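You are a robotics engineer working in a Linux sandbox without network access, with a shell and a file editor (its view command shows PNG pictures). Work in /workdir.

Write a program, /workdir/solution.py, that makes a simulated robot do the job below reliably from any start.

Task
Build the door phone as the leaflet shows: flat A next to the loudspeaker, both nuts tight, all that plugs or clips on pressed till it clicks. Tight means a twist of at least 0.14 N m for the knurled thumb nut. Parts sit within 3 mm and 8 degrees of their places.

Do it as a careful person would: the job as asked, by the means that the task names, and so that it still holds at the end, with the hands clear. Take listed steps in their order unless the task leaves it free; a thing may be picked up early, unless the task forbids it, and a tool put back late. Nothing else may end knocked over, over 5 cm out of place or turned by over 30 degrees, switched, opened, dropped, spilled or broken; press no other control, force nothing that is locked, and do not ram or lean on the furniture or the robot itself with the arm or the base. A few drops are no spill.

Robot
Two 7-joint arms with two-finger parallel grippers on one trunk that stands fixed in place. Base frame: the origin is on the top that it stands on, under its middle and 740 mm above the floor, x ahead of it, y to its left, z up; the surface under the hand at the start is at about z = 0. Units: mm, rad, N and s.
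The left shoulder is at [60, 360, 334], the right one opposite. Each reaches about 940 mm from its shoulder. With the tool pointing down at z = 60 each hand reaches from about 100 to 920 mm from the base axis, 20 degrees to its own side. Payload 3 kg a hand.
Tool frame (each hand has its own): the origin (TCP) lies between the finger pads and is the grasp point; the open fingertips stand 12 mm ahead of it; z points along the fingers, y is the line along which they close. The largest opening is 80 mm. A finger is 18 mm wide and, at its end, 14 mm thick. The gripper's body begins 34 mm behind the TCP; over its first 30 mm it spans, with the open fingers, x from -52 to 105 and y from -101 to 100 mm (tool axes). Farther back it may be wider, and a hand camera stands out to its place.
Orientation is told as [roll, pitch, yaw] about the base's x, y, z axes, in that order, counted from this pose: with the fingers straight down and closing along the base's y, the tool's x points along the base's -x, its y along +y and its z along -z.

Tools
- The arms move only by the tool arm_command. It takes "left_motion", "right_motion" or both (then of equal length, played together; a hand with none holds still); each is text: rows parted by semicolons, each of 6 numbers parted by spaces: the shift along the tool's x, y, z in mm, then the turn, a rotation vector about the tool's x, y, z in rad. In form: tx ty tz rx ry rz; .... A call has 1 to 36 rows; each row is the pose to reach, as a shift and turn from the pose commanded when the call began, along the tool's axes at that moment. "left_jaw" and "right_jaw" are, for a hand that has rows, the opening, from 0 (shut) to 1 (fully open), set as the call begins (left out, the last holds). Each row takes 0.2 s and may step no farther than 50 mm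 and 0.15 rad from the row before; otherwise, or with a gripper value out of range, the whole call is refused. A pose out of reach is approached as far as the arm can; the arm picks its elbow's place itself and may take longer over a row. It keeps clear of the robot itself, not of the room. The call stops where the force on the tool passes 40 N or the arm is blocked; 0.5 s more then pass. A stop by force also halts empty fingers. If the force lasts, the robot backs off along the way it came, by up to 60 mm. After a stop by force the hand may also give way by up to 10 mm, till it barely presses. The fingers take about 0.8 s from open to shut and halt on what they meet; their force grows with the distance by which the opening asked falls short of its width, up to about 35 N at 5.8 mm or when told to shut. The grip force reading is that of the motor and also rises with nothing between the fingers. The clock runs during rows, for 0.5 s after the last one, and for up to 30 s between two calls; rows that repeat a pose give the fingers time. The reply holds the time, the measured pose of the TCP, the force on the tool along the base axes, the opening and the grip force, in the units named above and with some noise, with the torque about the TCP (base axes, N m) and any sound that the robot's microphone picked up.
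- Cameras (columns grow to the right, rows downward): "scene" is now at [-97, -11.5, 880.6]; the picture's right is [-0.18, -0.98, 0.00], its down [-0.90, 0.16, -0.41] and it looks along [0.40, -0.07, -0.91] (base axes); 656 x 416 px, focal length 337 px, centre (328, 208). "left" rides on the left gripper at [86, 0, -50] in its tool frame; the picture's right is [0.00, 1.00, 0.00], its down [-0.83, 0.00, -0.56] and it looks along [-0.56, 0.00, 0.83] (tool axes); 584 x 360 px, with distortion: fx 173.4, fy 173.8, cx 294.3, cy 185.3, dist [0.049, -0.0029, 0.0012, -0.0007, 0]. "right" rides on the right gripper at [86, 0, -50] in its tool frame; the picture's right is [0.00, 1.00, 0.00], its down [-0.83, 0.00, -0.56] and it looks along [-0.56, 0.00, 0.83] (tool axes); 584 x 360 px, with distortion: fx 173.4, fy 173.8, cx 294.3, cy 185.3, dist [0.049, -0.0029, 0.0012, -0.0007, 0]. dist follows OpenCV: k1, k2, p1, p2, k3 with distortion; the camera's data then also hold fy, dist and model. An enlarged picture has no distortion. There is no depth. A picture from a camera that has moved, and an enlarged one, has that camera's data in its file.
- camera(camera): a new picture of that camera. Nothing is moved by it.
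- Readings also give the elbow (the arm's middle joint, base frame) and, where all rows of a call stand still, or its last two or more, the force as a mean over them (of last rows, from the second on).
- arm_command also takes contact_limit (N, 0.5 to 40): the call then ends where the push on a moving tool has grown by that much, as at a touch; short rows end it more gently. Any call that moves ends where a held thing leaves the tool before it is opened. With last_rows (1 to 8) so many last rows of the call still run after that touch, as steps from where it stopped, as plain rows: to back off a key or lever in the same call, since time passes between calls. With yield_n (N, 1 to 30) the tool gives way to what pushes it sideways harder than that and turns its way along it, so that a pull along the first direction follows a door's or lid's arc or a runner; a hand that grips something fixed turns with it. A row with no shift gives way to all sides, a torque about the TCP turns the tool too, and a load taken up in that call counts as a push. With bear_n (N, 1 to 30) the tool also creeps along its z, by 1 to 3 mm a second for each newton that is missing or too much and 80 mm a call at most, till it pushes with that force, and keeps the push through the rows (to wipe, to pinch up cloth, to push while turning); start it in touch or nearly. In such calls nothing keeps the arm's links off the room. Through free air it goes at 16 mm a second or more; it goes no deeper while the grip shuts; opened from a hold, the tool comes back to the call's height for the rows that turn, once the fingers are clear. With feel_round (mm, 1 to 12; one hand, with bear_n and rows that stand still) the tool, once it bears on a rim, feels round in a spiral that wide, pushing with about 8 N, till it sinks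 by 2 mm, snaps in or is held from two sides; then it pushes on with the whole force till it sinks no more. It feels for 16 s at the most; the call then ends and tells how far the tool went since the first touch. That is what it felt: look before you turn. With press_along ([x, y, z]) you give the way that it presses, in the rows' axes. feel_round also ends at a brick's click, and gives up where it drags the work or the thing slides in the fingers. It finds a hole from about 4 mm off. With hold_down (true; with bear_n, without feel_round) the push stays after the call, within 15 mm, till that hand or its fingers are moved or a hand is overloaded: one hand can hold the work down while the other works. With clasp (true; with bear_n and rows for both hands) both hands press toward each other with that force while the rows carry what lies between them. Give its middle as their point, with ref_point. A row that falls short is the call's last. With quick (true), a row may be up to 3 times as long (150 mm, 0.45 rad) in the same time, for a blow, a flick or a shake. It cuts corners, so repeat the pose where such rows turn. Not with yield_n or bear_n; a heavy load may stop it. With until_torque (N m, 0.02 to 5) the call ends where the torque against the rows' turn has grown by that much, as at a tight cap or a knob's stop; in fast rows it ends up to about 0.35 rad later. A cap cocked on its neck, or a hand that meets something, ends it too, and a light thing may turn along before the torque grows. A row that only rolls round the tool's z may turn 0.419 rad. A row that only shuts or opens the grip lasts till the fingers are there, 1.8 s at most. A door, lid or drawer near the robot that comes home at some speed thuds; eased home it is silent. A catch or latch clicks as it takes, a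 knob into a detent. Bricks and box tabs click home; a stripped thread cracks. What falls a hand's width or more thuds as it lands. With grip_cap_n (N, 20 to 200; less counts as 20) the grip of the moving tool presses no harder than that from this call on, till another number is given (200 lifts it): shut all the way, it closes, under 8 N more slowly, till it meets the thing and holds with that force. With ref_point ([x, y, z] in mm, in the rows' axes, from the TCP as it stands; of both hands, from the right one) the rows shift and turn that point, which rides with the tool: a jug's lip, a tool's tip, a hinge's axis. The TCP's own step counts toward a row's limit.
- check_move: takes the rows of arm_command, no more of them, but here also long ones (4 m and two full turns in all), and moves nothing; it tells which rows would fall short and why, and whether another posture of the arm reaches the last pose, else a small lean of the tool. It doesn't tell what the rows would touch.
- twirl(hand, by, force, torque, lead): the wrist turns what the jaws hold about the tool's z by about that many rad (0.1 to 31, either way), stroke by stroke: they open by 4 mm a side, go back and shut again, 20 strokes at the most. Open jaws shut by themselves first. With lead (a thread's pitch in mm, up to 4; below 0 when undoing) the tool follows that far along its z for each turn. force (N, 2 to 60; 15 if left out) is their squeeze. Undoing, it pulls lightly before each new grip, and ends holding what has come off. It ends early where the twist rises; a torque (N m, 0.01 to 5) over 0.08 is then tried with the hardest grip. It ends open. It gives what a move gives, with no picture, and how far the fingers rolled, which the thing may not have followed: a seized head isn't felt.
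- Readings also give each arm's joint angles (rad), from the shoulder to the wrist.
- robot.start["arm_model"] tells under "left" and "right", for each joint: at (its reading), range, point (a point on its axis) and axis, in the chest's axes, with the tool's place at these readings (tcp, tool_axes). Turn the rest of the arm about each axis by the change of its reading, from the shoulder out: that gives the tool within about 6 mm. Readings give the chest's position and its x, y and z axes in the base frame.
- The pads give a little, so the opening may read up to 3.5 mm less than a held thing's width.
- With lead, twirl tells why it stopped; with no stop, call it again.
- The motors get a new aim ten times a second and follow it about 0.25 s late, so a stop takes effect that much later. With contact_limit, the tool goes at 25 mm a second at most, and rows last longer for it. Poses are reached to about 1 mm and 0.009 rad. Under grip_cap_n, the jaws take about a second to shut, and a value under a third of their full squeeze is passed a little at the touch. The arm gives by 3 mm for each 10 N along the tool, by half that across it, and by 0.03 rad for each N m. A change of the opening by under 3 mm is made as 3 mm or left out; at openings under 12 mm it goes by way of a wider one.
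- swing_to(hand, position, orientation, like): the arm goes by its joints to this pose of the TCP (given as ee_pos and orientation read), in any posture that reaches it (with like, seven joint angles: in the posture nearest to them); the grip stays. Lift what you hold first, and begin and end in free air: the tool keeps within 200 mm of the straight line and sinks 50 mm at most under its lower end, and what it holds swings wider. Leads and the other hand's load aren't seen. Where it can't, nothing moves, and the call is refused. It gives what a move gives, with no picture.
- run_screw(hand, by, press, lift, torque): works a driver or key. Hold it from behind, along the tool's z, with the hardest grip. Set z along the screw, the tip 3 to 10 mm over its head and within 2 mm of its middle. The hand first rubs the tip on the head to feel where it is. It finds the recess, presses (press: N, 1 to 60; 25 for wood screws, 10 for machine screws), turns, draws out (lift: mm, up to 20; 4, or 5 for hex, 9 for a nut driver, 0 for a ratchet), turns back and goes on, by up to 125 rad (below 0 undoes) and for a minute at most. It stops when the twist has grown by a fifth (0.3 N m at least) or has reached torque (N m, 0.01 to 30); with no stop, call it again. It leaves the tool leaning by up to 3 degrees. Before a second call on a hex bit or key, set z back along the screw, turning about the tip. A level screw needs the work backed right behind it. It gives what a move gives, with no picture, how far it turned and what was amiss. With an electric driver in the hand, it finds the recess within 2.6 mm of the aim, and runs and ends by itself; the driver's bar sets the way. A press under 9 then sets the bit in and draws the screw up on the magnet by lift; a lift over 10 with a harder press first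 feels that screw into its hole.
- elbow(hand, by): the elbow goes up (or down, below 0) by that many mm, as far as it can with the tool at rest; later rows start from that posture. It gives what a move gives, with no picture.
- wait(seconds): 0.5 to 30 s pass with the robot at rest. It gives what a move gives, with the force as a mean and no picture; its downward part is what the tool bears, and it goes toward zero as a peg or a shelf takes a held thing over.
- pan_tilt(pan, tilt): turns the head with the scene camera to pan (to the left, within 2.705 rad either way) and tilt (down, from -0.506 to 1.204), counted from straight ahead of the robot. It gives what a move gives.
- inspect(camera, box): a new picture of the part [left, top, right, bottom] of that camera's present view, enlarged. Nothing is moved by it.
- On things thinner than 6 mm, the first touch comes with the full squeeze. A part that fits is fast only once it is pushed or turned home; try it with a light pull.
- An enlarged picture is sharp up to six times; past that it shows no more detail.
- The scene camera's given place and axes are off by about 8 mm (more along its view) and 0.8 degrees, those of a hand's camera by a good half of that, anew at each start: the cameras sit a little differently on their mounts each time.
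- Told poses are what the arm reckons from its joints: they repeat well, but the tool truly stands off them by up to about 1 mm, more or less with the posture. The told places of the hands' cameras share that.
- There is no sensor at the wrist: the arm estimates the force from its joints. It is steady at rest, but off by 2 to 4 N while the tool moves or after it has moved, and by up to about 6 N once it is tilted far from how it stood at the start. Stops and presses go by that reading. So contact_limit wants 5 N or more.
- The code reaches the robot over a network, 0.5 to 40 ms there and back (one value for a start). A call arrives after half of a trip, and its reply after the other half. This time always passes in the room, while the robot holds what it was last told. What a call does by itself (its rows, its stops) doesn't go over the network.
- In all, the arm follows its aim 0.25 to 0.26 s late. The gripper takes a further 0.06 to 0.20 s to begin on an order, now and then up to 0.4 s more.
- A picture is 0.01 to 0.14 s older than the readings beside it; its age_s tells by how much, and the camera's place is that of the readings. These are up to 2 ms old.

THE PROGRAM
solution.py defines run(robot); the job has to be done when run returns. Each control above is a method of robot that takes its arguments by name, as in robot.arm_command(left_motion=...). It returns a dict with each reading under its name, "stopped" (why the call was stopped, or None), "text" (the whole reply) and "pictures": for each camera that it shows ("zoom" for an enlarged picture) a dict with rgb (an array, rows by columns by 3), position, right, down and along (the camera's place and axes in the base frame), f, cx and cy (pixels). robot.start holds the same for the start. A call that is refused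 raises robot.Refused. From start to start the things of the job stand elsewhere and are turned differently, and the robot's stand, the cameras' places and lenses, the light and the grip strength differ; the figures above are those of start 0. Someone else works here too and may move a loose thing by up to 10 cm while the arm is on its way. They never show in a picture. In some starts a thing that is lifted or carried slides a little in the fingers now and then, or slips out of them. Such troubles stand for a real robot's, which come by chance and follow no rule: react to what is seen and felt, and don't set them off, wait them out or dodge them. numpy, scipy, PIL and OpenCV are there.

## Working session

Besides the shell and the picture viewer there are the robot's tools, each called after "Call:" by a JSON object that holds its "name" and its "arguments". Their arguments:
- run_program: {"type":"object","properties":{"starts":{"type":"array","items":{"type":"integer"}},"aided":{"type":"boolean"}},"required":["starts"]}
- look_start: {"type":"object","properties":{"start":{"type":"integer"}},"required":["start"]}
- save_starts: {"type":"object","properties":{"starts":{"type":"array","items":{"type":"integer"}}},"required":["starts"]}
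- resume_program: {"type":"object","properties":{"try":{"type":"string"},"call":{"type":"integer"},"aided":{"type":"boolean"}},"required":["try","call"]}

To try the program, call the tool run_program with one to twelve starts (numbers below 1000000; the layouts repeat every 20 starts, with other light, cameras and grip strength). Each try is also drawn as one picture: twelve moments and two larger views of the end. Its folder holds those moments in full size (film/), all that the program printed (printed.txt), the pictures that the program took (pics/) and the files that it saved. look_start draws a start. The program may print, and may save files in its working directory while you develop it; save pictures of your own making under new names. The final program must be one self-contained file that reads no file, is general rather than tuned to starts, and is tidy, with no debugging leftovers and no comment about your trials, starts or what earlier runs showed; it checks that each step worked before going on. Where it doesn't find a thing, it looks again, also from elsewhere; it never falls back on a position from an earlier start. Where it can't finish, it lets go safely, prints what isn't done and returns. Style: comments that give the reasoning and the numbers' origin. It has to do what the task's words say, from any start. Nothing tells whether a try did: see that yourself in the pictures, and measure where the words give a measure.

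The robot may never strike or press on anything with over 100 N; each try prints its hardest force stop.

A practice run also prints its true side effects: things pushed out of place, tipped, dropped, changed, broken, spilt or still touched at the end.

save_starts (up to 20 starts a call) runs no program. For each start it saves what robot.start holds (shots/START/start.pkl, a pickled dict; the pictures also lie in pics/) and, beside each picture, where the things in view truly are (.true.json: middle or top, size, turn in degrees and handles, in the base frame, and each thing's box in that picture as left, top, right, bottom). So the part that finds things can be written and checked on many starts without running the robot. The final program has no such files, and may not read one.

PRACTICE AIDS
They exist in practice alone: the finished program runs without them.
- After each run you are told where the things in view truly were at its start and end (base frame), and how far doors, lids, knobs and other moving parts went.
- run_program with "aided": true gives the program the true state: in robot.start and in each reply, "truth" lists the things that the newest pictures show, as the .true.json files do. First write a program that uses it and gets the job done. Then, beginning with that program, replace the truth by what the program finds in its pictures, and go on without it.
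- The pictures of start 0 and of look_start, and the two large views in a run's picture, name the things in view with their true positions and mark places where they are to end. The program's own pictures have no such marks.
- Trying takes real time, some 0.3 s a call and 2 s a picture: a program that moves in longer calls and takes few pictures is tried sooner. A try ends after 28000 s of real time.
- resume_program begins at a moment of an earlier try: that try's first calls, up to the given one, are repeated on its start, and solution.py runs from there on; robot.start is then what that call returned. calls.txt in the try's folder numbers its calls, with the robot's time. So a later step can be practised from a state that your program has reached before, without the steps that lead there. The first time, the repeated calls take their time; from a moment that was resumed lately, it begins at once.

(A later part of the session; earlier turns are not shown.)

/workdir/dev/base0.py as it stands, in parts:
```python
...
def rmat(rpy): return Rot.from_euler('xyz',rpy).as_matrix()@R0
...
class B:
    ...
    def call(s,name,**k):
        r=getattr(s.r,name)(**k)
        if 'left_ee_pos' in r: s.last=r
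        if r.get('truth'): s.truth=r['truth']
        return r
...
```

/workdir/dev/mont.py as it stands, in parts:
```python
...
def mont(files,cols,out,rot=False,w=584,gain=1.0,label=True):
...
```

View /workdir/v/a.png

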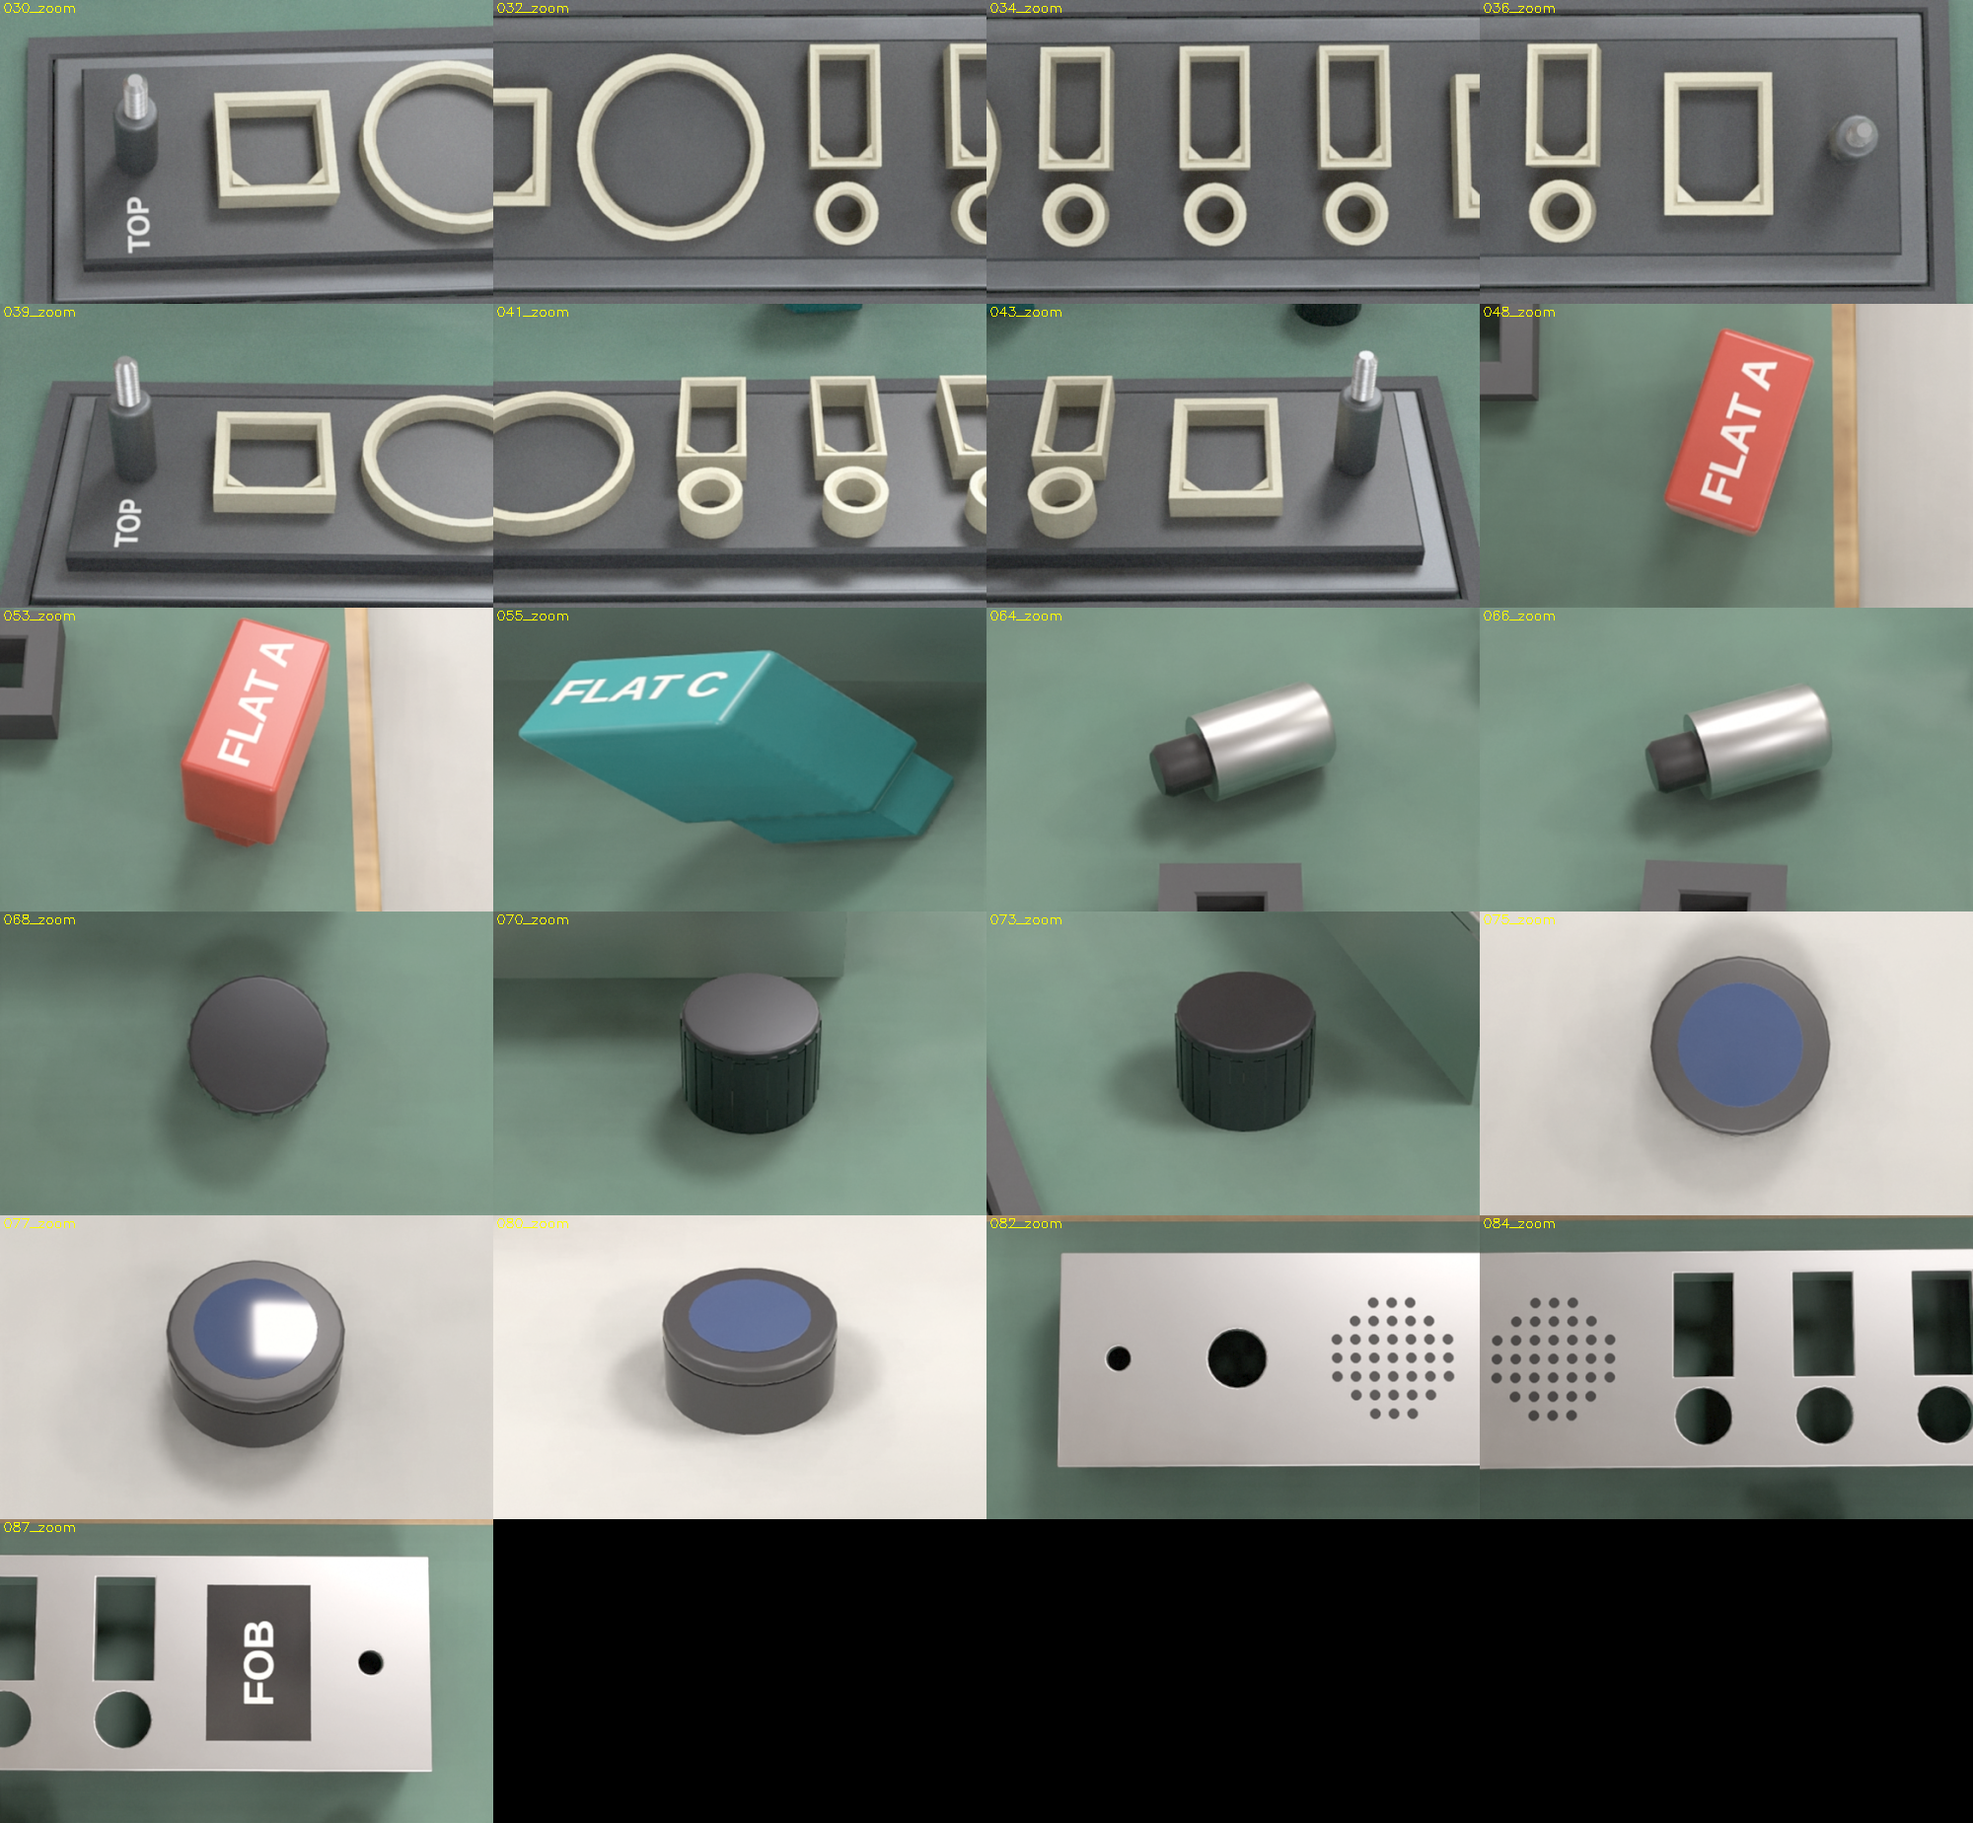

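```bash
cd /workdir
cat > dev/kin.py <<'EOF'
import numpy as np
SIDE={'left':1,'right':-1}
def rz(a):
    c,s=np.cos(a),np.sin(a); o=np.zeros(np.shape(a)+(3,3)); o[...,0,0]=c;o[...,0,1]=-s;o[...,1,0]=s;o[...,1,1]=c;o[...,2,2]=1; return o
def ry(a):
    c,s=np.cos(a),np.sin(a); o=np.zeros(np.shape(a)+(3,3)); o[...,0,0]=c;o[...,0,2]=s;o[...,2,0]=-s;o[...,2,2]=c;o[...,1,1]=1; return o
def fk(h,q):
    """frames; q (...,7) in the robot's own signs"""
    q=np.asarray(q,float); m=-SIDE[h]
    S=np.array([60,360.*SIDE[h],334])
    A=rz(m*q[...,0])@ry(q[...,1])@rz(m*q[...,2])
    E=S+A@np.array([82.5,0,316])
    B=A@ry(q[...,3])
    W=E+B@np.array([-82.5,0,384])
    C=B@rz(m*q[...,4])@ry(q[...,5])
    T=W+C@np.array([-88.,0,207])
    return E,W,T,C@rz(m*q[...,6])
if __name__=='__main__':
    import pickle
    for s in range(0,20,3):
        d=pickle.load(open(f'shots/{s}/start.pkl','rb'))
        for h in SIDE:
            q=d[h+'_joint angles']; E,W,T,R=fk(h,q)
            print(s,h,q,np.round(E-d[h+'_elbow'],1),np.round(T-d[h+'_ee_pos'],1),np.round(np.diag(R),3),np.round(R[0,1],3),d[h+'_ee_pos'],d['chest position'],d['head pan, tilt'] if 'head pan, tilt' in d else '')
EOF
python3 dev/kin.py
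```

```text
0 left [0.447, 0.187, 0.066, 1.899, -0.014, 1.056, 0.518] [-0.4 -0.5  0.3] [-0.2  0.   0.1] [-1.  1. -1.] 0.001 [586.3, 66.2, 304.8] [-0.0, 0.2, 334.0] [-0.18, 1.148]
0 right [-0.204, -0.339, -0.01, 2.37, -0.005, 1.11, -0.213] [ 0.  -0.3  0.5] [0.3 0.3 0.3] [-1.  1. -1.] -0.002 [491.0, -454.6, 355.6] [-0.0, 0.2, 334.0] [-0.18, 1.148]
3 left [0.143, 0.443, 0.757, 1.674, -0.328, 1.155, 0.988] [-0.5 -0.2 -0.3] [0.2 0.4 0. ] [-1.  1. -1.] -0.002 [521.8, -101.5, 303.6] [-0.0, -0.0, 334.2] [-0.11, 1.131]
3 right [-0.48, -0.387, 0.012, 2.522, 0.005, 1.005, -0.471] [-0.5 -0.3 -0. ] [0.4 0.1 0.7] [-1.  1. -1.] 0.001 [429.2, -546.7, 314.6] [-0.0, -0.0, 334.2] [-0.11, 1.131]
6 left [0.169, -0.168, 0.08, 2.267, 0.017, 1.04, 0.241] [-0.5 -0.3  0.4] [0.4 0.6 0.8] [-1.  1. -1.] -0.002 [534.4, 237.0, 329.2] [-0.1, -0.0, 334.1] [0.031, 1.107]
6 right [0.201, -0.152, 0.089, 2.318, 0.016, 0.977, 0.281] [ 0.2 -0.2 -0.1] [ 0.2 -0.2 -0.4] [-1.  1. -1.] 0.001 [524.8, -219.9, 304.8] [-0.1, -0.0, 334.1] [0.031, 1.107]
9 left [0.171, -0.332, 0.18, 2.375, 0.066, 1.093, 0.311] [-0.6  0.   0.1] [ 0.3 -0.5  0.4] [-1.  1. -1.] 0.0 [474.5, 202.1, 349.0] [-0.0, 0.0, 334.0] [0.091, 1.058]
9 right [0.119, -0.009, 0.082, 2.021, 0.002, 1.129, 0.201] [ 0.   0.1 -0.3] [ 0.2 -0.1  0.4] [-1.  1. -1.] 0.001 [598.9, -249.7, 354.0] [-0.0, 0.0, 334.0] [0.091, 1.058]
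12 left [0.106, -0.175, 0.141, 2.471, 0.033, 0.845, 0.22] [ 0.  -0.1  0.4] [0.1 0.2 0.3] [-1.  1. -1.] 0.003 [502.3, 247.9, 258.5] [0.1, -0.0, 333.9] [-0.014, 1.098]
12 right [0.305, 0.084, 0.08, 2.068, -0.009, 0.99, 0.389] [ 0.5 -0.2  0.2] [ 0.2 -0.2  0. ] [-1.  1. -1.] -0.001 [581.9, -149.3, 293.2] [0.1, -0.0, 333.9] [-0.014, 1.098]
15 left [0.12, -0.204, 0.117, 2.281, 0.028, 1.061, 0.218] [ 0.1 -0.4  0.2] [-0.  -0.3 -0.2] [-1.  1. -1.] 0.003 [527.3, 244.5, 338.9] [0.0, 0.1, 334.0] [-0.099, 1.148]
15 right [0.229, -0.122, 0.098, 2.199, 0.014, 1.065, 0.319] [ 0.1 -0.5 -0.3] [ 0.2 -0.1 -0.2] [-1.  1. -1.] -0.0 [539.6, -195.5, 336.5] [0.0, 0.1, 334.0] [-0.099, 1.148]
18 left [0.316, 0.157, 0.089, 1.838, -0.016, 1.148, 0.41] [-0.1 -0.5  0.5] [-0.2 -0.  -0.4] [-1.  1. -1.] 0.0 [615.3, 125.6, 344.0] [0.0, -0.0, 334.1] [0.119, 1.052]
18 right [0.049, 0.031, 0.014, 2.065, 0.0, 1.044, 0.059] [ 0.1 -0.3  0.3] [-0.   0.2 -0. ] [-1.  1. -1.] -0.004 [613.1, -325.3, 319.3] [0.0, -0.0, 334.1] [0.119, 1.052]
```

```bash
cd /workdir; cat >> dev/kin.py <<'EOF'
LO=np.array([-2.86234,-1.72788,-2.86234,0.10472,-2.86234,-0.57596,-3.64774]);HI=np.array([2.86234,1.72788,2.86234,3.03687,2.86234,3.12414,2.07694])
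def wrap(a): return (a+np.pi)%(2*np.pi)-np.pi
def ik(h,T,R,n=96):
    m=-SIDE[h]; S=np.array([60,360.*SIDE[h],334])
    q7=np.linspace(LO[6],HI[6],n)
    C=R@rz(-m*q7); d=T-C@np.array([-88.,0,207])-S
    L1,L2=np.hypot(82.5,316),np.hypot(82.5,384)
    with np.errstate(invalid='ignore'):
        q4=np.arctan2(82.5,316)+np.arctan2(82.5,384)+np.arccos(((d*d).sum(1)-L1*L1-L2*L2)/(2*L1*L2))
        dB=ry(-q4)@np.array([82.5,0,316])+[-82.5,0,384]; dC=np.einsum('nji,nj->ni',C,d)
        out=[]
        for s6 in (1,-1):
            q6=-np.arctan2(dC[:,0],dC[:,2])+s6*np.arccos(dB[:,2]/np.hypot(dC[:,0],dC[:,2]))
            q6=wrap(q6-1.3)+1.3
            v=np.einsum('nij,nj->ni',ry(q6),dC)
            a5=wrap(np.arctan2(0,dB[:,0])-np.arctan2(v[:,1],v[:,0]))
            A=C@ry(-q6)@rz(-a5)@ry(-q4)
            for s2 in (1,-1):
                q2=s2*np.arccos(np.clip(A[:,2,2],-1,1))
                a1=np.arctan2(s2*A[:,1,2],s2*A[:,0,2]); a3=np.arctan2(s2*A[:,2,1],-s2*A[:,2,0])
                out.append(np.c_[m*a1,q2,m*a3,q4,m*a5,q6,q7])
        q=np.vstack(out); return q[((q>=LO)&(q<=HI)).all(1)]
EOF
cat > solution.py <<'EOF'
import sys; sys.path.insert(0,'/workdir/dev')
from base0 import *
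import kin
def run(robot):
    b=B(robot); T0=b.truth
    def sw(h,p,o,q=None):
        try:
            k={} if q is None else dict(like=[float(x) for x in q])
            r=b.call('swing_to',hand=h,position=list(map(float,p)),orientation=list(map(float,o)),**k)
            print('swing',p,o,'like',None if q is None else np.round(q,2),'->',r[h+'_joint angles'],r[h+'_ee_pos'],r[h+'_orientation'],r['time_s'],r['stopped'],r['text'].split('\n')[-1][:200] if 'head' not in r['text'].split('\n')[-1] else '')
        except robot.Refused as e: print('refused',p,o,e)
    def chk(h,p,o):
        rows=b.rows(h,[(p,rmat(o))],step=1e4,turn=10)
        r=robot.check_move(**{h+'_motion':';'.join(' '.join('%.4f'%x for x in r) for r in rows)})
        print('check',p,o,{k:v for k,v in r.items() if k not in('pictures','truth')})
    def go(h,p,o):
        r=b.go(h,(p,rmat(o))); print('   q',r[h+'_joint angles'], [l for l in r['text'].split('\n') if not l.startswith(('left_','right_','chest','head','time'))])
    t=time.time()
    sw('left',[400,400,300],[0,0,0])
    sw('right',[350,-400,200],[0,0,0])
    chk('right',[330,-420,60],[0,0,0])
    chk('right',[243,-424,60],[0,0,0])
    chk('right',[243,-424,60],[0,0.4,0])
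    chk('right',[160,0,60],[0,0,0])
    chk('right',[60,0,60],[0,0,0])
    for yaw in (-1,-2,-3): go('right',[350,-400,200],[0,0,yaw])
    for yaw in (-2,0,1,2,3): go('right',[350,-400,200],[0,0,yaw])
    Q=kin.ik('right',np.array([243,-424,150.]),rmat([0,0,0])); print(np.round(Q[::3],2))
    sw('right',[243,-424,150],[0,0,0])
    go('right',[243,-424,90],[0,0,0])
    go('right',[243,-424,60],[0,0,0])
    go('right',[300,-400,160],[0,0,0])
    go('right',[400,-300,160],[0,0,0])
    go('right',[300,-100,160],[0,0,0])
    Q=kin.ik('right',np.array([300,-100,160.]),rmat([0,0,0])); print(np.round(Q[::3],2))
    print(time.time()-t)
EOF
```

```text
(no output)
```

Call:
{"name": "run_program", "arguments": {"starts": [0]}}

```text
start 0: the program ran to its end; ended at 33 s after 21 calls; force stops 0; side effects: none; picture: runs/005_start0/film.png
truly, at the start (base frame, mm): round loudspeaker middle [256.0, 124.0, 17.0], turned 19.0 degrees; red name plate middle [303.0, -411.0, 22.0], turned -109.0 degrees; teal name plate middle [369.0, -93.0, 22.0], turned -175.0 degrees; door phone cover middle [425.0, -70.0, 24.0], turned -90.0 degrees; camera module middle [164.0, 95.0, 15.0], turned 136.0 degrees; fob reader middle [159.0, 175.0, 10.0], turned 102.0 degrees; steel bell push middle [352.0, -262.0, 16.0], turned 127.0 degrees; steel bell push middle [391.0, -353.0, 16.0], turned -91.0 degrees; knurled thumb nut middle [366.0, -192.0, 17.0], turned 179.0 degrees; knurled thumb nut middle [380.0, -313.0, 17.0], turned -34.0 degrees; lens bezel middle [304.0, -495.0, 6.0], turned 120.0 degrees; rain hood middle [383.0, 243.0, 35.0], turned -55.0 degrees; door phone leaflet middle [583.0, -70.0, 133.0], turned -90.0 degrees; green job board middle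 [340.0, -70.0, 9.0], turned -90.0 degrees; door phone chassis middle [290.0, -70.0, 30.0], turned -90.0 degrees
truly, at the end (base frame, mm): round loudspeaker middle [256.0, 124.0, 17.0], turned 19.0 degrees; red name plate middle [303.0, -411.0, 22.0], turned -109.0 degrees; yellow name plate middle [243.0, -424.0, 22.0], turned -115.0 degrees; teal name plate middle [369.0, -93.0, 22.0], turned -175.0 degrees; door phone cover middle [425.0, -70.0, 24.0], turned -90.0 degrees; camera module middle [164.0, 95.0, 15.0], turned 136.0 degrees; fob reader middle [159.0, 175.0, 10.0], turned 102.0 degrees; steel bell push middle [352.0, -262.0, 16.0], turned 127.0 degrees; steel bell push middle [391.0, -353.0, 16.0], turned -91.0 degrees; knurled thumb nut middle [366.0, -192.0, 17.0], turned 179.0 degrees; knurled thumb nut middle [380.0, -313.0, 17.0], turned -34.0 degrees; lens bezel middle [304.0, -495.0, 6.0], turned 120.0 degrees; rain hood middle [383.0, 243.0, 35.0], turned -55.0 degrees; door phone chassis middle [290.0, -70.0, 30.0], turned -90.0 degrees; green job board middle [340.0, -70.0, 9.0], turned -90.0 degrees; orange t-shirt middle [411.0, 419.0, 46.0], its own corners (two of the hem, then the upper outer ends) [[455.0, 518.0, 2.0], [435.0, 485.0, 1.0], [371.0, 515.0, 30.0], [386.0, 516.0, 4.0]], the middle of its top edge [389.0, 360.0, 78.0], 12% lying open
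1, -2.662] [242.5, -424.2, 150.2] [0.001, -0.002, 0.0] 27.1 None 
go right [ 243 -424   90] err [ 0.3 -0.1  1.8] [0.001 0.    0.   ] None F [-0.6, 0.8, 0.6] w 80.1 t 28.5
   q [-1.593, 0.155, 1.452, 2.862, 2.604, -0.3, -2.766] ["right joints allow a turn about the tool's z of: [0.0, -0.698]"]
go right [ 243 -424   60] err [ 0.  0. 32.] [0. 0. 0.] None F [-0.6, 0.9, 0.5] w 80.1 t 29.2
   q [-1.595, 0.154, 1.457, 2.864, 2.606, -0.3, -2.766] ["right hand out of reach, approached as far as the arm can: row 1 (row 1: the arm would meet the robot's body; short by 32.0 mm and 0.0 rad)", "right joints allow a turn about the tool's z of: [0.0, -0.698]"]
go right [ 300 -400  160] err [0.2 0.2 0. ] [-0.003  0.002  0.   ] None F [-1.1, 1.4, -1.4] w 80.1 t 30.3
   q [-1.974, 0.206, 1.944, 2.683, 2.773, -0.569, -2.85] ["right joints allow a turn about the tool's z of: [4.887, -0.698]"]
go right [ 400 -300  160] err [-47.9 -49.2   1.2] [-0.009 -0.024 -0.002] None F [-0.9, 1.6, 0.7] w 80.1 t 31.5
   q [-1.215, 0.152, 1.354, 2.532, 2.845, -0.574, -2.756] ['right hand out of reach, approached as far as the arm can: row 3 (row 3: joint 5, 6 at its end (1 is at the shoulder); short by 34.0 mm and 0.017 rad)', "right joints allow a turn about the tool's z of: [4.712, -0.873]"]
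go right [ 300 -100  160] err [  26.1 -118.3    2.2] [ 0.006 -0.035 -0.003] None F [-0.3, 0.3, 0.1] w 80.1 t 32.8
   q [-0.665, 0.15, 1.257, 2.506, 2.85, -0.574, -2.309] ['right hand out of reach, approached as far as the arm can: row 4 (row 4: joint 5, 6 at its end (1 is at the shoulder); short by 11.0 mm and 0.017 rad)', "right joints allow a turn about the tool's z of: [4.363, -1.396]"]
[[ 2.65  1.51 -1.68  2.74  1.45  1.55 -0.09]
 [ 2.78  0.79 -1.77  2.78  1.06  0.92  0.09]
 [-2.66  0.26 -2.76  2.86  0.19  0.52  0.69]
 [-1.77  0.28  2.52  2.86 -0.32  0.54  1.05]
 [-1.45  0.38  2.16  2.84 -0.58  0.6   1.23]
 [-1.24  0.55  1.91  2.81 -0.84  0.73  1.41]
 [-1.1   0.86  1.75  2.77 -1.12  0.98  1.59]
 [-0.5  -1.51  1.46  2.74  1.45  1.55 -0.09]
 [-0.37 -0.79  1.37  2.78  1.06  0.92  0.09]
 [-0.21 -0.51  1.19  2.81  0.79  0.7   0.27]
 [ 0.01 -0.36  0.93  2.84  0.53  0.59  0.45]
 [ 0.34 -0.27  0.54  2.86  0.28  0.53  0.63]
 [ 0.79 -0.24  0.04  2.87  0.02  0.52  0.81]
 [ 1.24 -0.26 -0.47  2.86 -0.24  0.53  0.99]
 [ 1.6  -0.34 -0.88  2.85 -0.5   0.58  1.17]
 [ 1.84 -0.49 -1.16  2.82 -0.75  0.68  1.35]
 [ 2.   -0.73 -1.35  2.78 -1.02  0.87  1.53]
 [ 2.12 -1.3  -1.45  2.74 -1.36  1.36  1.72]]
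28.024667739868164
```

```bash
cd /workdir; cat runs/005*/printed.txt
```

```text
swing [400, 400, 300] [0, 0, 0] like None -> [-0.248, -0.623, 0.127, 2.745, 0.087, 1.014, -0.19] [399.7, 400.5, 299.8] [0.0, -0.003, 0.0] 2.1 None 
swing [350, -400, 200] [0, 0, 0] like None -> [-1.204, -1.353, 1.234, 2.909, 1.194, 1.435, -0.983] [349.5, -400.2, 199.4] [0.0, 0.002, 0.0] 4.8 None 
check [330, -420, 60] [0, 0, 0] {'stopped': None, 'text': 'every row is in reach', 'every row is in reach': ''}
check [243, -424, 60] [0, 0, 0] {'stopped': None, 'text': "right hand would fall short: row 1 (row 1: the arm would meet the robot's body; short by 127.0 mm and 0.0 rad; no clear posture reaches the last pose from here; it does with the tool turned by [0.0, 0.262, 0.0] rad about the base axes)", 'right hand would fall short': "row 1 (row 1: the arm would meet the robot's body; short by 127.0 mm and 0.0 rad; no clear posture reaches the last pose from here; it does with the tool turned by [0.0, 0.262, 0.0] rad about the base axes)"}
check [243, -424, 60] [0, 0.4, 0] {'stopped': None, 'text': 'every row is in reach', 'every row is in reach': ''}
check [160, 0, 60] [0, 0, 0] {'stopped': None, 'text': "right hand would fall short: row 1 (row 1: the arm would meet the robot's body; short by 396.0 mm and 0.0 rad; another posture of the arm reaches the last pose)", 'right hand would fall short': "row 1 (row 1: the arm would meet the robot's body; short by 396.0 mm and 0.0 rad; another posture of the arm reaches the last pose)"}
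check [60, 0, 60] [0, 0, 0] {'stopped': None, 'text': "right hand would fall short: row 1 (row 1: the arm would meet the robot's body; short by 467.0 mm and 0.0 rad; no clear posture reaches the last pose from here)", 'right hand would fall short': "row 1 (row 1: the arm would meet the robot's body; short by 467.0 mm and 0.0 rad; no clear posture reaches the last pose from here)"}
go right [ 350 -400  200] err [0.4 0.1 0.8] [-0.002 -0.001  0.001] None F [-1.5, 0.7, 1.0] w 80.1 t 7.0
   q [-1.227, -1.415, 1.248, 2.904, 1.222, 1.494, -0.002] ["right joints allow a turn about the tool's z of: [2.094, -5.236]"]
go right [ 350 -400  200] err [ 0.  -0.2 -0.3] [-0.001 -0.003 -0.007] None F [-0.8, 0.6, 1.0] w 80.1 t 9.2
   q [-1.244, -1.473, 1.264, 2.904, 1.251, 1.545, 0.99] ["right joints allow a turn about the tool's z of: [1.047, -6.283]"]
go right [ 350 -400  200] err [0.1 0.3 0. ] [ 0.006 -0.002  0.005] None F [0.0, 0.6, 0.1] w 80.1 t 11.3
   q [-1.253, -1.487, 1.264, 2.901, 1.258, 1.564, 1.97] ["right joints allow a turn about the tool's z of: [0.0, -6.283]"]
go right [ 350 -400  200] err [ 0.1  0.  -0.1] [-0.     0.002  0.007] None F [0.5, 0.2, -0.2] w 80.1 t 13.4
   q [-1.21, -1.368, 1.237, 2.908, 1.199, 1.449, 1.009] ["right joints allow a turn about the tool's z of: [1.047, -6.283]"]
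go right [ 350 -400  200] err [ 0.1 -0.1  0.1] [ 0.     0.002 -0.004] None F [-0.4, 0.4, -0.4] w 80.1 t 17.1
   q [-1.072, -1.075, 1.119, 2.934, 1.028, 1.176, -0.864] ["right joints allow a turn about the tool's z of: [3.142, -4.363]"]
go right [ 350 -400  200] err [-0.2 -0.2  0.4] [-0.005  0.001 -0.002] None F [-0.3, 0.1, 1.2] w 80.1 t 19.2
   q [-0.965, -0.932, 1.012, 2.953, 0.904, 1.04, -1.775] ["right joints allow a turn about the tool's z of: [4.014, -3.316]"]
go right [ 350 -400  200] err [ 0.   0.3 -0.4] [-0.002 -0.001  0.005] None F [-0.2, 0.7, 0.3] w 80.1 t 21.3
   q [-0.824, -0.799, 0.859, 2.976, 0.752, 0.913, -2.67] ["right joints allow a turn about the tool's z of: [5.061, -2.269]"]
go right [ 350 -400  200] err [ 0.5  0.  -0.1] [ 0.004 -0.001 -0.   ] None F [-1.2, 0.6, -0.6] w 80.1 t 23.4
   q [-0.665, -0.702, 0.665, 2.993, 0.579, 0.824, -3.543] ["right joints allow a turn about the tool's z of: [6.109, -1.222]"]
[[-2.62  0.23  2.42  2.84  2.82 -0.5  -3.05]
 [-2.42  0.3   2.27  2.86  2.68 -0.53 -2.86]
 [-2.27  0.38  2.17  2.88  2.54 -0.56 -2.68]
 [ 0.52 -0.23 -0.72  2.84  2.82 -0.5  -3.05]
 [ 0.72 -0.3  -0.87  2.86  2.68 -0.53 -2.86]
 [ 0.87 -0.38 -0.97  2.88  2.54 -0.56 -2.68]]
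swing [243, -424, 150] [0, 0, 0] like None -> [-2.258, 0.391, 2.161, 2.883, 2.52, -0.571, -2.662] [242.5, -424.2, 150.2] [0.001, -0.002, 0.0] 27.1 None 
go right [ 243 -424   90] err [ 0.3 -0.1  1.8] [0.001 0.    0.   ] None F [-0.6, 0.8, 0.6] w 80.1 t 28.5
   q [-1.593, 0.155, 1.452, 2.862, 2.604, -0.3, -2.766] ["right joints allow a turn about the tool's z of: [0.0, -0.698]"]
go right [ 243 -424   60] err [ 0.  0. 32.] [0. 0. 0.] None F [-0.6, 0.9, 0.5] w 80.1 t 29.2
   q [-1.595, 0.154, 1.457, 2.864, 2.606, -0.3, -2.766] ["right hand out of reach, approached as far as the arm can: row 1 (row 1: the arm would meet the robot's body; short by 32.0 mm and 0.0 rad)", "right joints allow a turn about the tool's z of: [0.0, -0.698]"]
go right [ 300 -400  160] err [0.2 0.2 0. ] [-0.003  0.002  0.   ] None F [-1.1, 1.4, -1.4] w 80.1 t 30.3
   q [-1.974, 0.206, 1.944, 2.683, 2.773, -0.569, -2.85] ["right joints allow a turn about the tool's z of: [4.887, -0.698]"]
go right [ 400 -300  160] err [-47.9 -49.2   1.2] [-0.009 -0.024 -0.002] None F [-0.9, 1.6, 0.7] w 80.1 t 31.5
   q [-1.215, 0.152, 1.354, 2.532, 2.845, -0.574, -2.756] ['right hand out of reach, approached as far as the arm can: row 3 (row 3: joint 5, 6 at its end (1 is at the shoulder); short by 34.0 mm and 0.017 rad)', "right joints allow a turn about the tool's z of: [4.712, -0.873]"]
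go right [ 300 -100  160] err [  26.1 -118.3    2.2] [ 0.006 -0.035 -0.003] None F [-0.3, 0.3, 0.1] w 80.1 t 32.8
   q [-0.665, 0.15, 1.257, 2.506, 2.85, -0.574, -2.309] ['right hand out of reach, approached as far as the arm can: row 4 (row 4: joint 5, 6 at its end (1 is at the shoulder); short by 11.0 mm and 0.017 rad)', "right joints allow a turn about the tool's z of: [4.363, -1.396]"]
[[ 2.65  1.51 -1.68  2.74  1.45  1.55 -0.09]
 [ 2.78  0.79 -1.77  2.78  1.06  0.92  0.09]
 [-2.66  0.26 -2.76  2.86  0.19  0.52  0.69]
 [-1.77  0.28  2.52  2.86 -0.32  0.54  1.05]
 [-1.45  0.38  2.16  2.84 -0.58  0.6   1.23]
 [-1.24  0.55  1.91  2.81 -0.84  0.73  1.41]
 [-1.1   0.86  1.75  2.77 -1.12  0.98  1.59]
 [-0.5  -1.51  1.46  2.74  1.45  1.55 -0.09]
 [-0.37 -0.79  1.37  2.78  1.06  0.92  0.09]
 [-0.21 -0.51  1.19  2.81  0.79  0.7   0.27]
 [ 0.01 -0.36  0.93  2.84  0.53  0.59  0.45]
 [ 0.34 -0.27  0.54  2.86  0.28  0.53  0.63]
 [ 0.79 -0.24  0.04  2.87  0.02  0.52  0.81]
 [ 1.24 -0.26 -0.47  2.86 -0.24  0.53  0.99]
 [ 1.6  -0.34 -0.88  2.85 -0.5   0.58  1.17]
 [ 1.84 -0.49 -1.16  2.82 -0.75  0.68  1.35]
 [ 2.   -0.73 -1.35  2.78 -1.02  0.87  1.53]
 [ 2.12 -1.3  -1.45  2.74 -1.36  1.36  1.72]]
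28.024667739868164
```

```bash
cd /workdir; cat > dev/rect.py <<'EOF'
import numpy as np,cv2,pickle
def proj(p,X):
    d=X-p['position']; a=d@p['along']; x=d@p['right']/a; y=d@p['down']/a
    if 'dist' in p:
        k1,k2,p1,p2,k3=p['dist']; r2=x*x+y*y; g=1+k1*r2+k2*r2**2+k3*r2**3
        x,y=x*g+2*p1*x*y+p2*(r2+2*x*x),y*g+p1*(r2+2*y*y)+2*p2*x*y
    return np.stack([p['cx']+p['f']*x,p['cy']+p.get('fy',p['f'])*y],-1)
def rect(p,o,ex,ey,xr,yr,s=8,grid=5,g=1.4):
    xs=np.arange(xr[0],xr[1],1/s); ys=np.arange(yr[1],yr[0],-1/s)
    X=np.array(o,float)+xs[None,:,None]*np.array(ex,float)+ys[:,None,None]*np.array(ey,float)
    uv=proj(p,X).astype(np.float32)
    im=cv2.remap(np.ascontiguousarray(p['rgb'][...,::-1]),uv[...,0],uv[...,1],cv2.INTER_CUBIC)
    im=(255*(im/255.)**(1/g)).astype(np.uint8); ov=im.copy()
    for x in range(int(np.ceil(xr[0]/grid))*grid,int(xr[1]),grid):
        u=int(round((x-xr[0])*s)); cv2.line(ov,(u,0),(u,im.shape[0]),(0,255,255) if x%10==0 else (255,255,0),1)
    for y in range(int(np.ceil(yr[0]/grid))*grid,int(yr[1]),grid):
        v=int(round((yr[1]-y)*s)); cv2.line(ov,(0,v),(im.shape[1],v),(0,255,255) if y%10==0 else (255,255,0),1)
    im=cv2.addWeighted(im,0.75,ov,0.25,0)
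    for x in range(int(np.ceil(xr[0]/10))*10,int(xr[1]),10): cv2.putText(im,str(x),(int((x-xr[0])*s)+1,10),0,0.35,(0,255,255),1)
    for y in range(int(np.ceil(yr[0]/10))*10,int(yr[1]),10): cv2.putText(im,str(y),(1,int((yr[1]-y)*s)-1),0,0.35,(0,255,255),1)
    return im
EOF
python3 -c "
import sys; sys.path.insert(0,'dev')
from rect import *
S=pickle.load(open('runs/004_start0/shots_a.pkl','rb'))
for i,(X,p) in enumerate(S): print(i,X,np.round(p['position']),np.round(p['along'],2),p['f'],p['cx'],p['cy']) if 11<i<19 or i>33 else 0
ex,ey=[0,-1,0],[1,0,0]
o=[290,-70,25]
a=np.hstack([rect(S[12][1],o,ex,ey,(-150,-70),(-40,40),6),rect(S[13][1],o,ex,ey,(-70,0),(-40,40),6),rect(S[14][1],o,ex,ey,(0,60),(-40,40),6),rect(S[15][1],o,ex,ey,(60,150),(-40,40),6)])
b=np.hstack([rect(S[16][1],o,ex,ey,(-150,-50),(-40,40),6),rect(S[17][1],o,ex,ey,(-50,50),(-40,40),6),rect(S[18][1],o,ex,ey,(50,150),(-40,40),6)])
o=[425,-70,39]
c=np.hstack([rect(S[34][1],o,ex,ey,(-150,-50),(-40,40),6),rect(S[35][1],o,ex,ey,(-50,50),(-40,40),6),rect(S[36][1],o,ex,ey,(50,150),(-40,40),6)])
cv2.imwrite('v/a.png',np.vstack([a,b,c]))
"
```

```text
12 [290  25  25] [177.  51. 220.] [ 0.34 -0.01 -0.94] 1143.9 408.1 -27.4
13 [290 -40  25] [268. -41. 244.] [ 0.1  0.  -1. ] 1137.0 290.6 178.3
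14 [ 290 -100   25] [ 269. -100.  244.] [ 0.1  0.  -1. ] 1137.0 296.9 178.3
15 [ 290 -165   25] [ 270. -166.  244.] [ 0.1  0.  -1. ] 1129.6 293.7 185.0
16 [290  25  25] [132.  24. 178.] [ 0.72 -0.   -0.7 ] 1137.0 283.8 172.1
17 [290 -70  25] [133. -71. 179.] [ 0.72  0.   -0.7 ] 1116.0 293.7 181.7
18 [ 290 -165   25] [ 132. -165.  178.] [ 0.72  0.   -0.7 ] 1128.6 300.2 178.3
34 [425  20  39] [404.  21. 257.] [ 0.09 -0.01 -1.  ] 978.0 290.5 175.7
35 [425 -70  39] [404. -71. 258.] [ 0.09  0.01 -1.  ] 993.0 293.5 178.5
36 [ 425 -160   39] [ 405. -160.  259.] [ 0.1  0.  -1. ] 993.0 293.5 184.4
```

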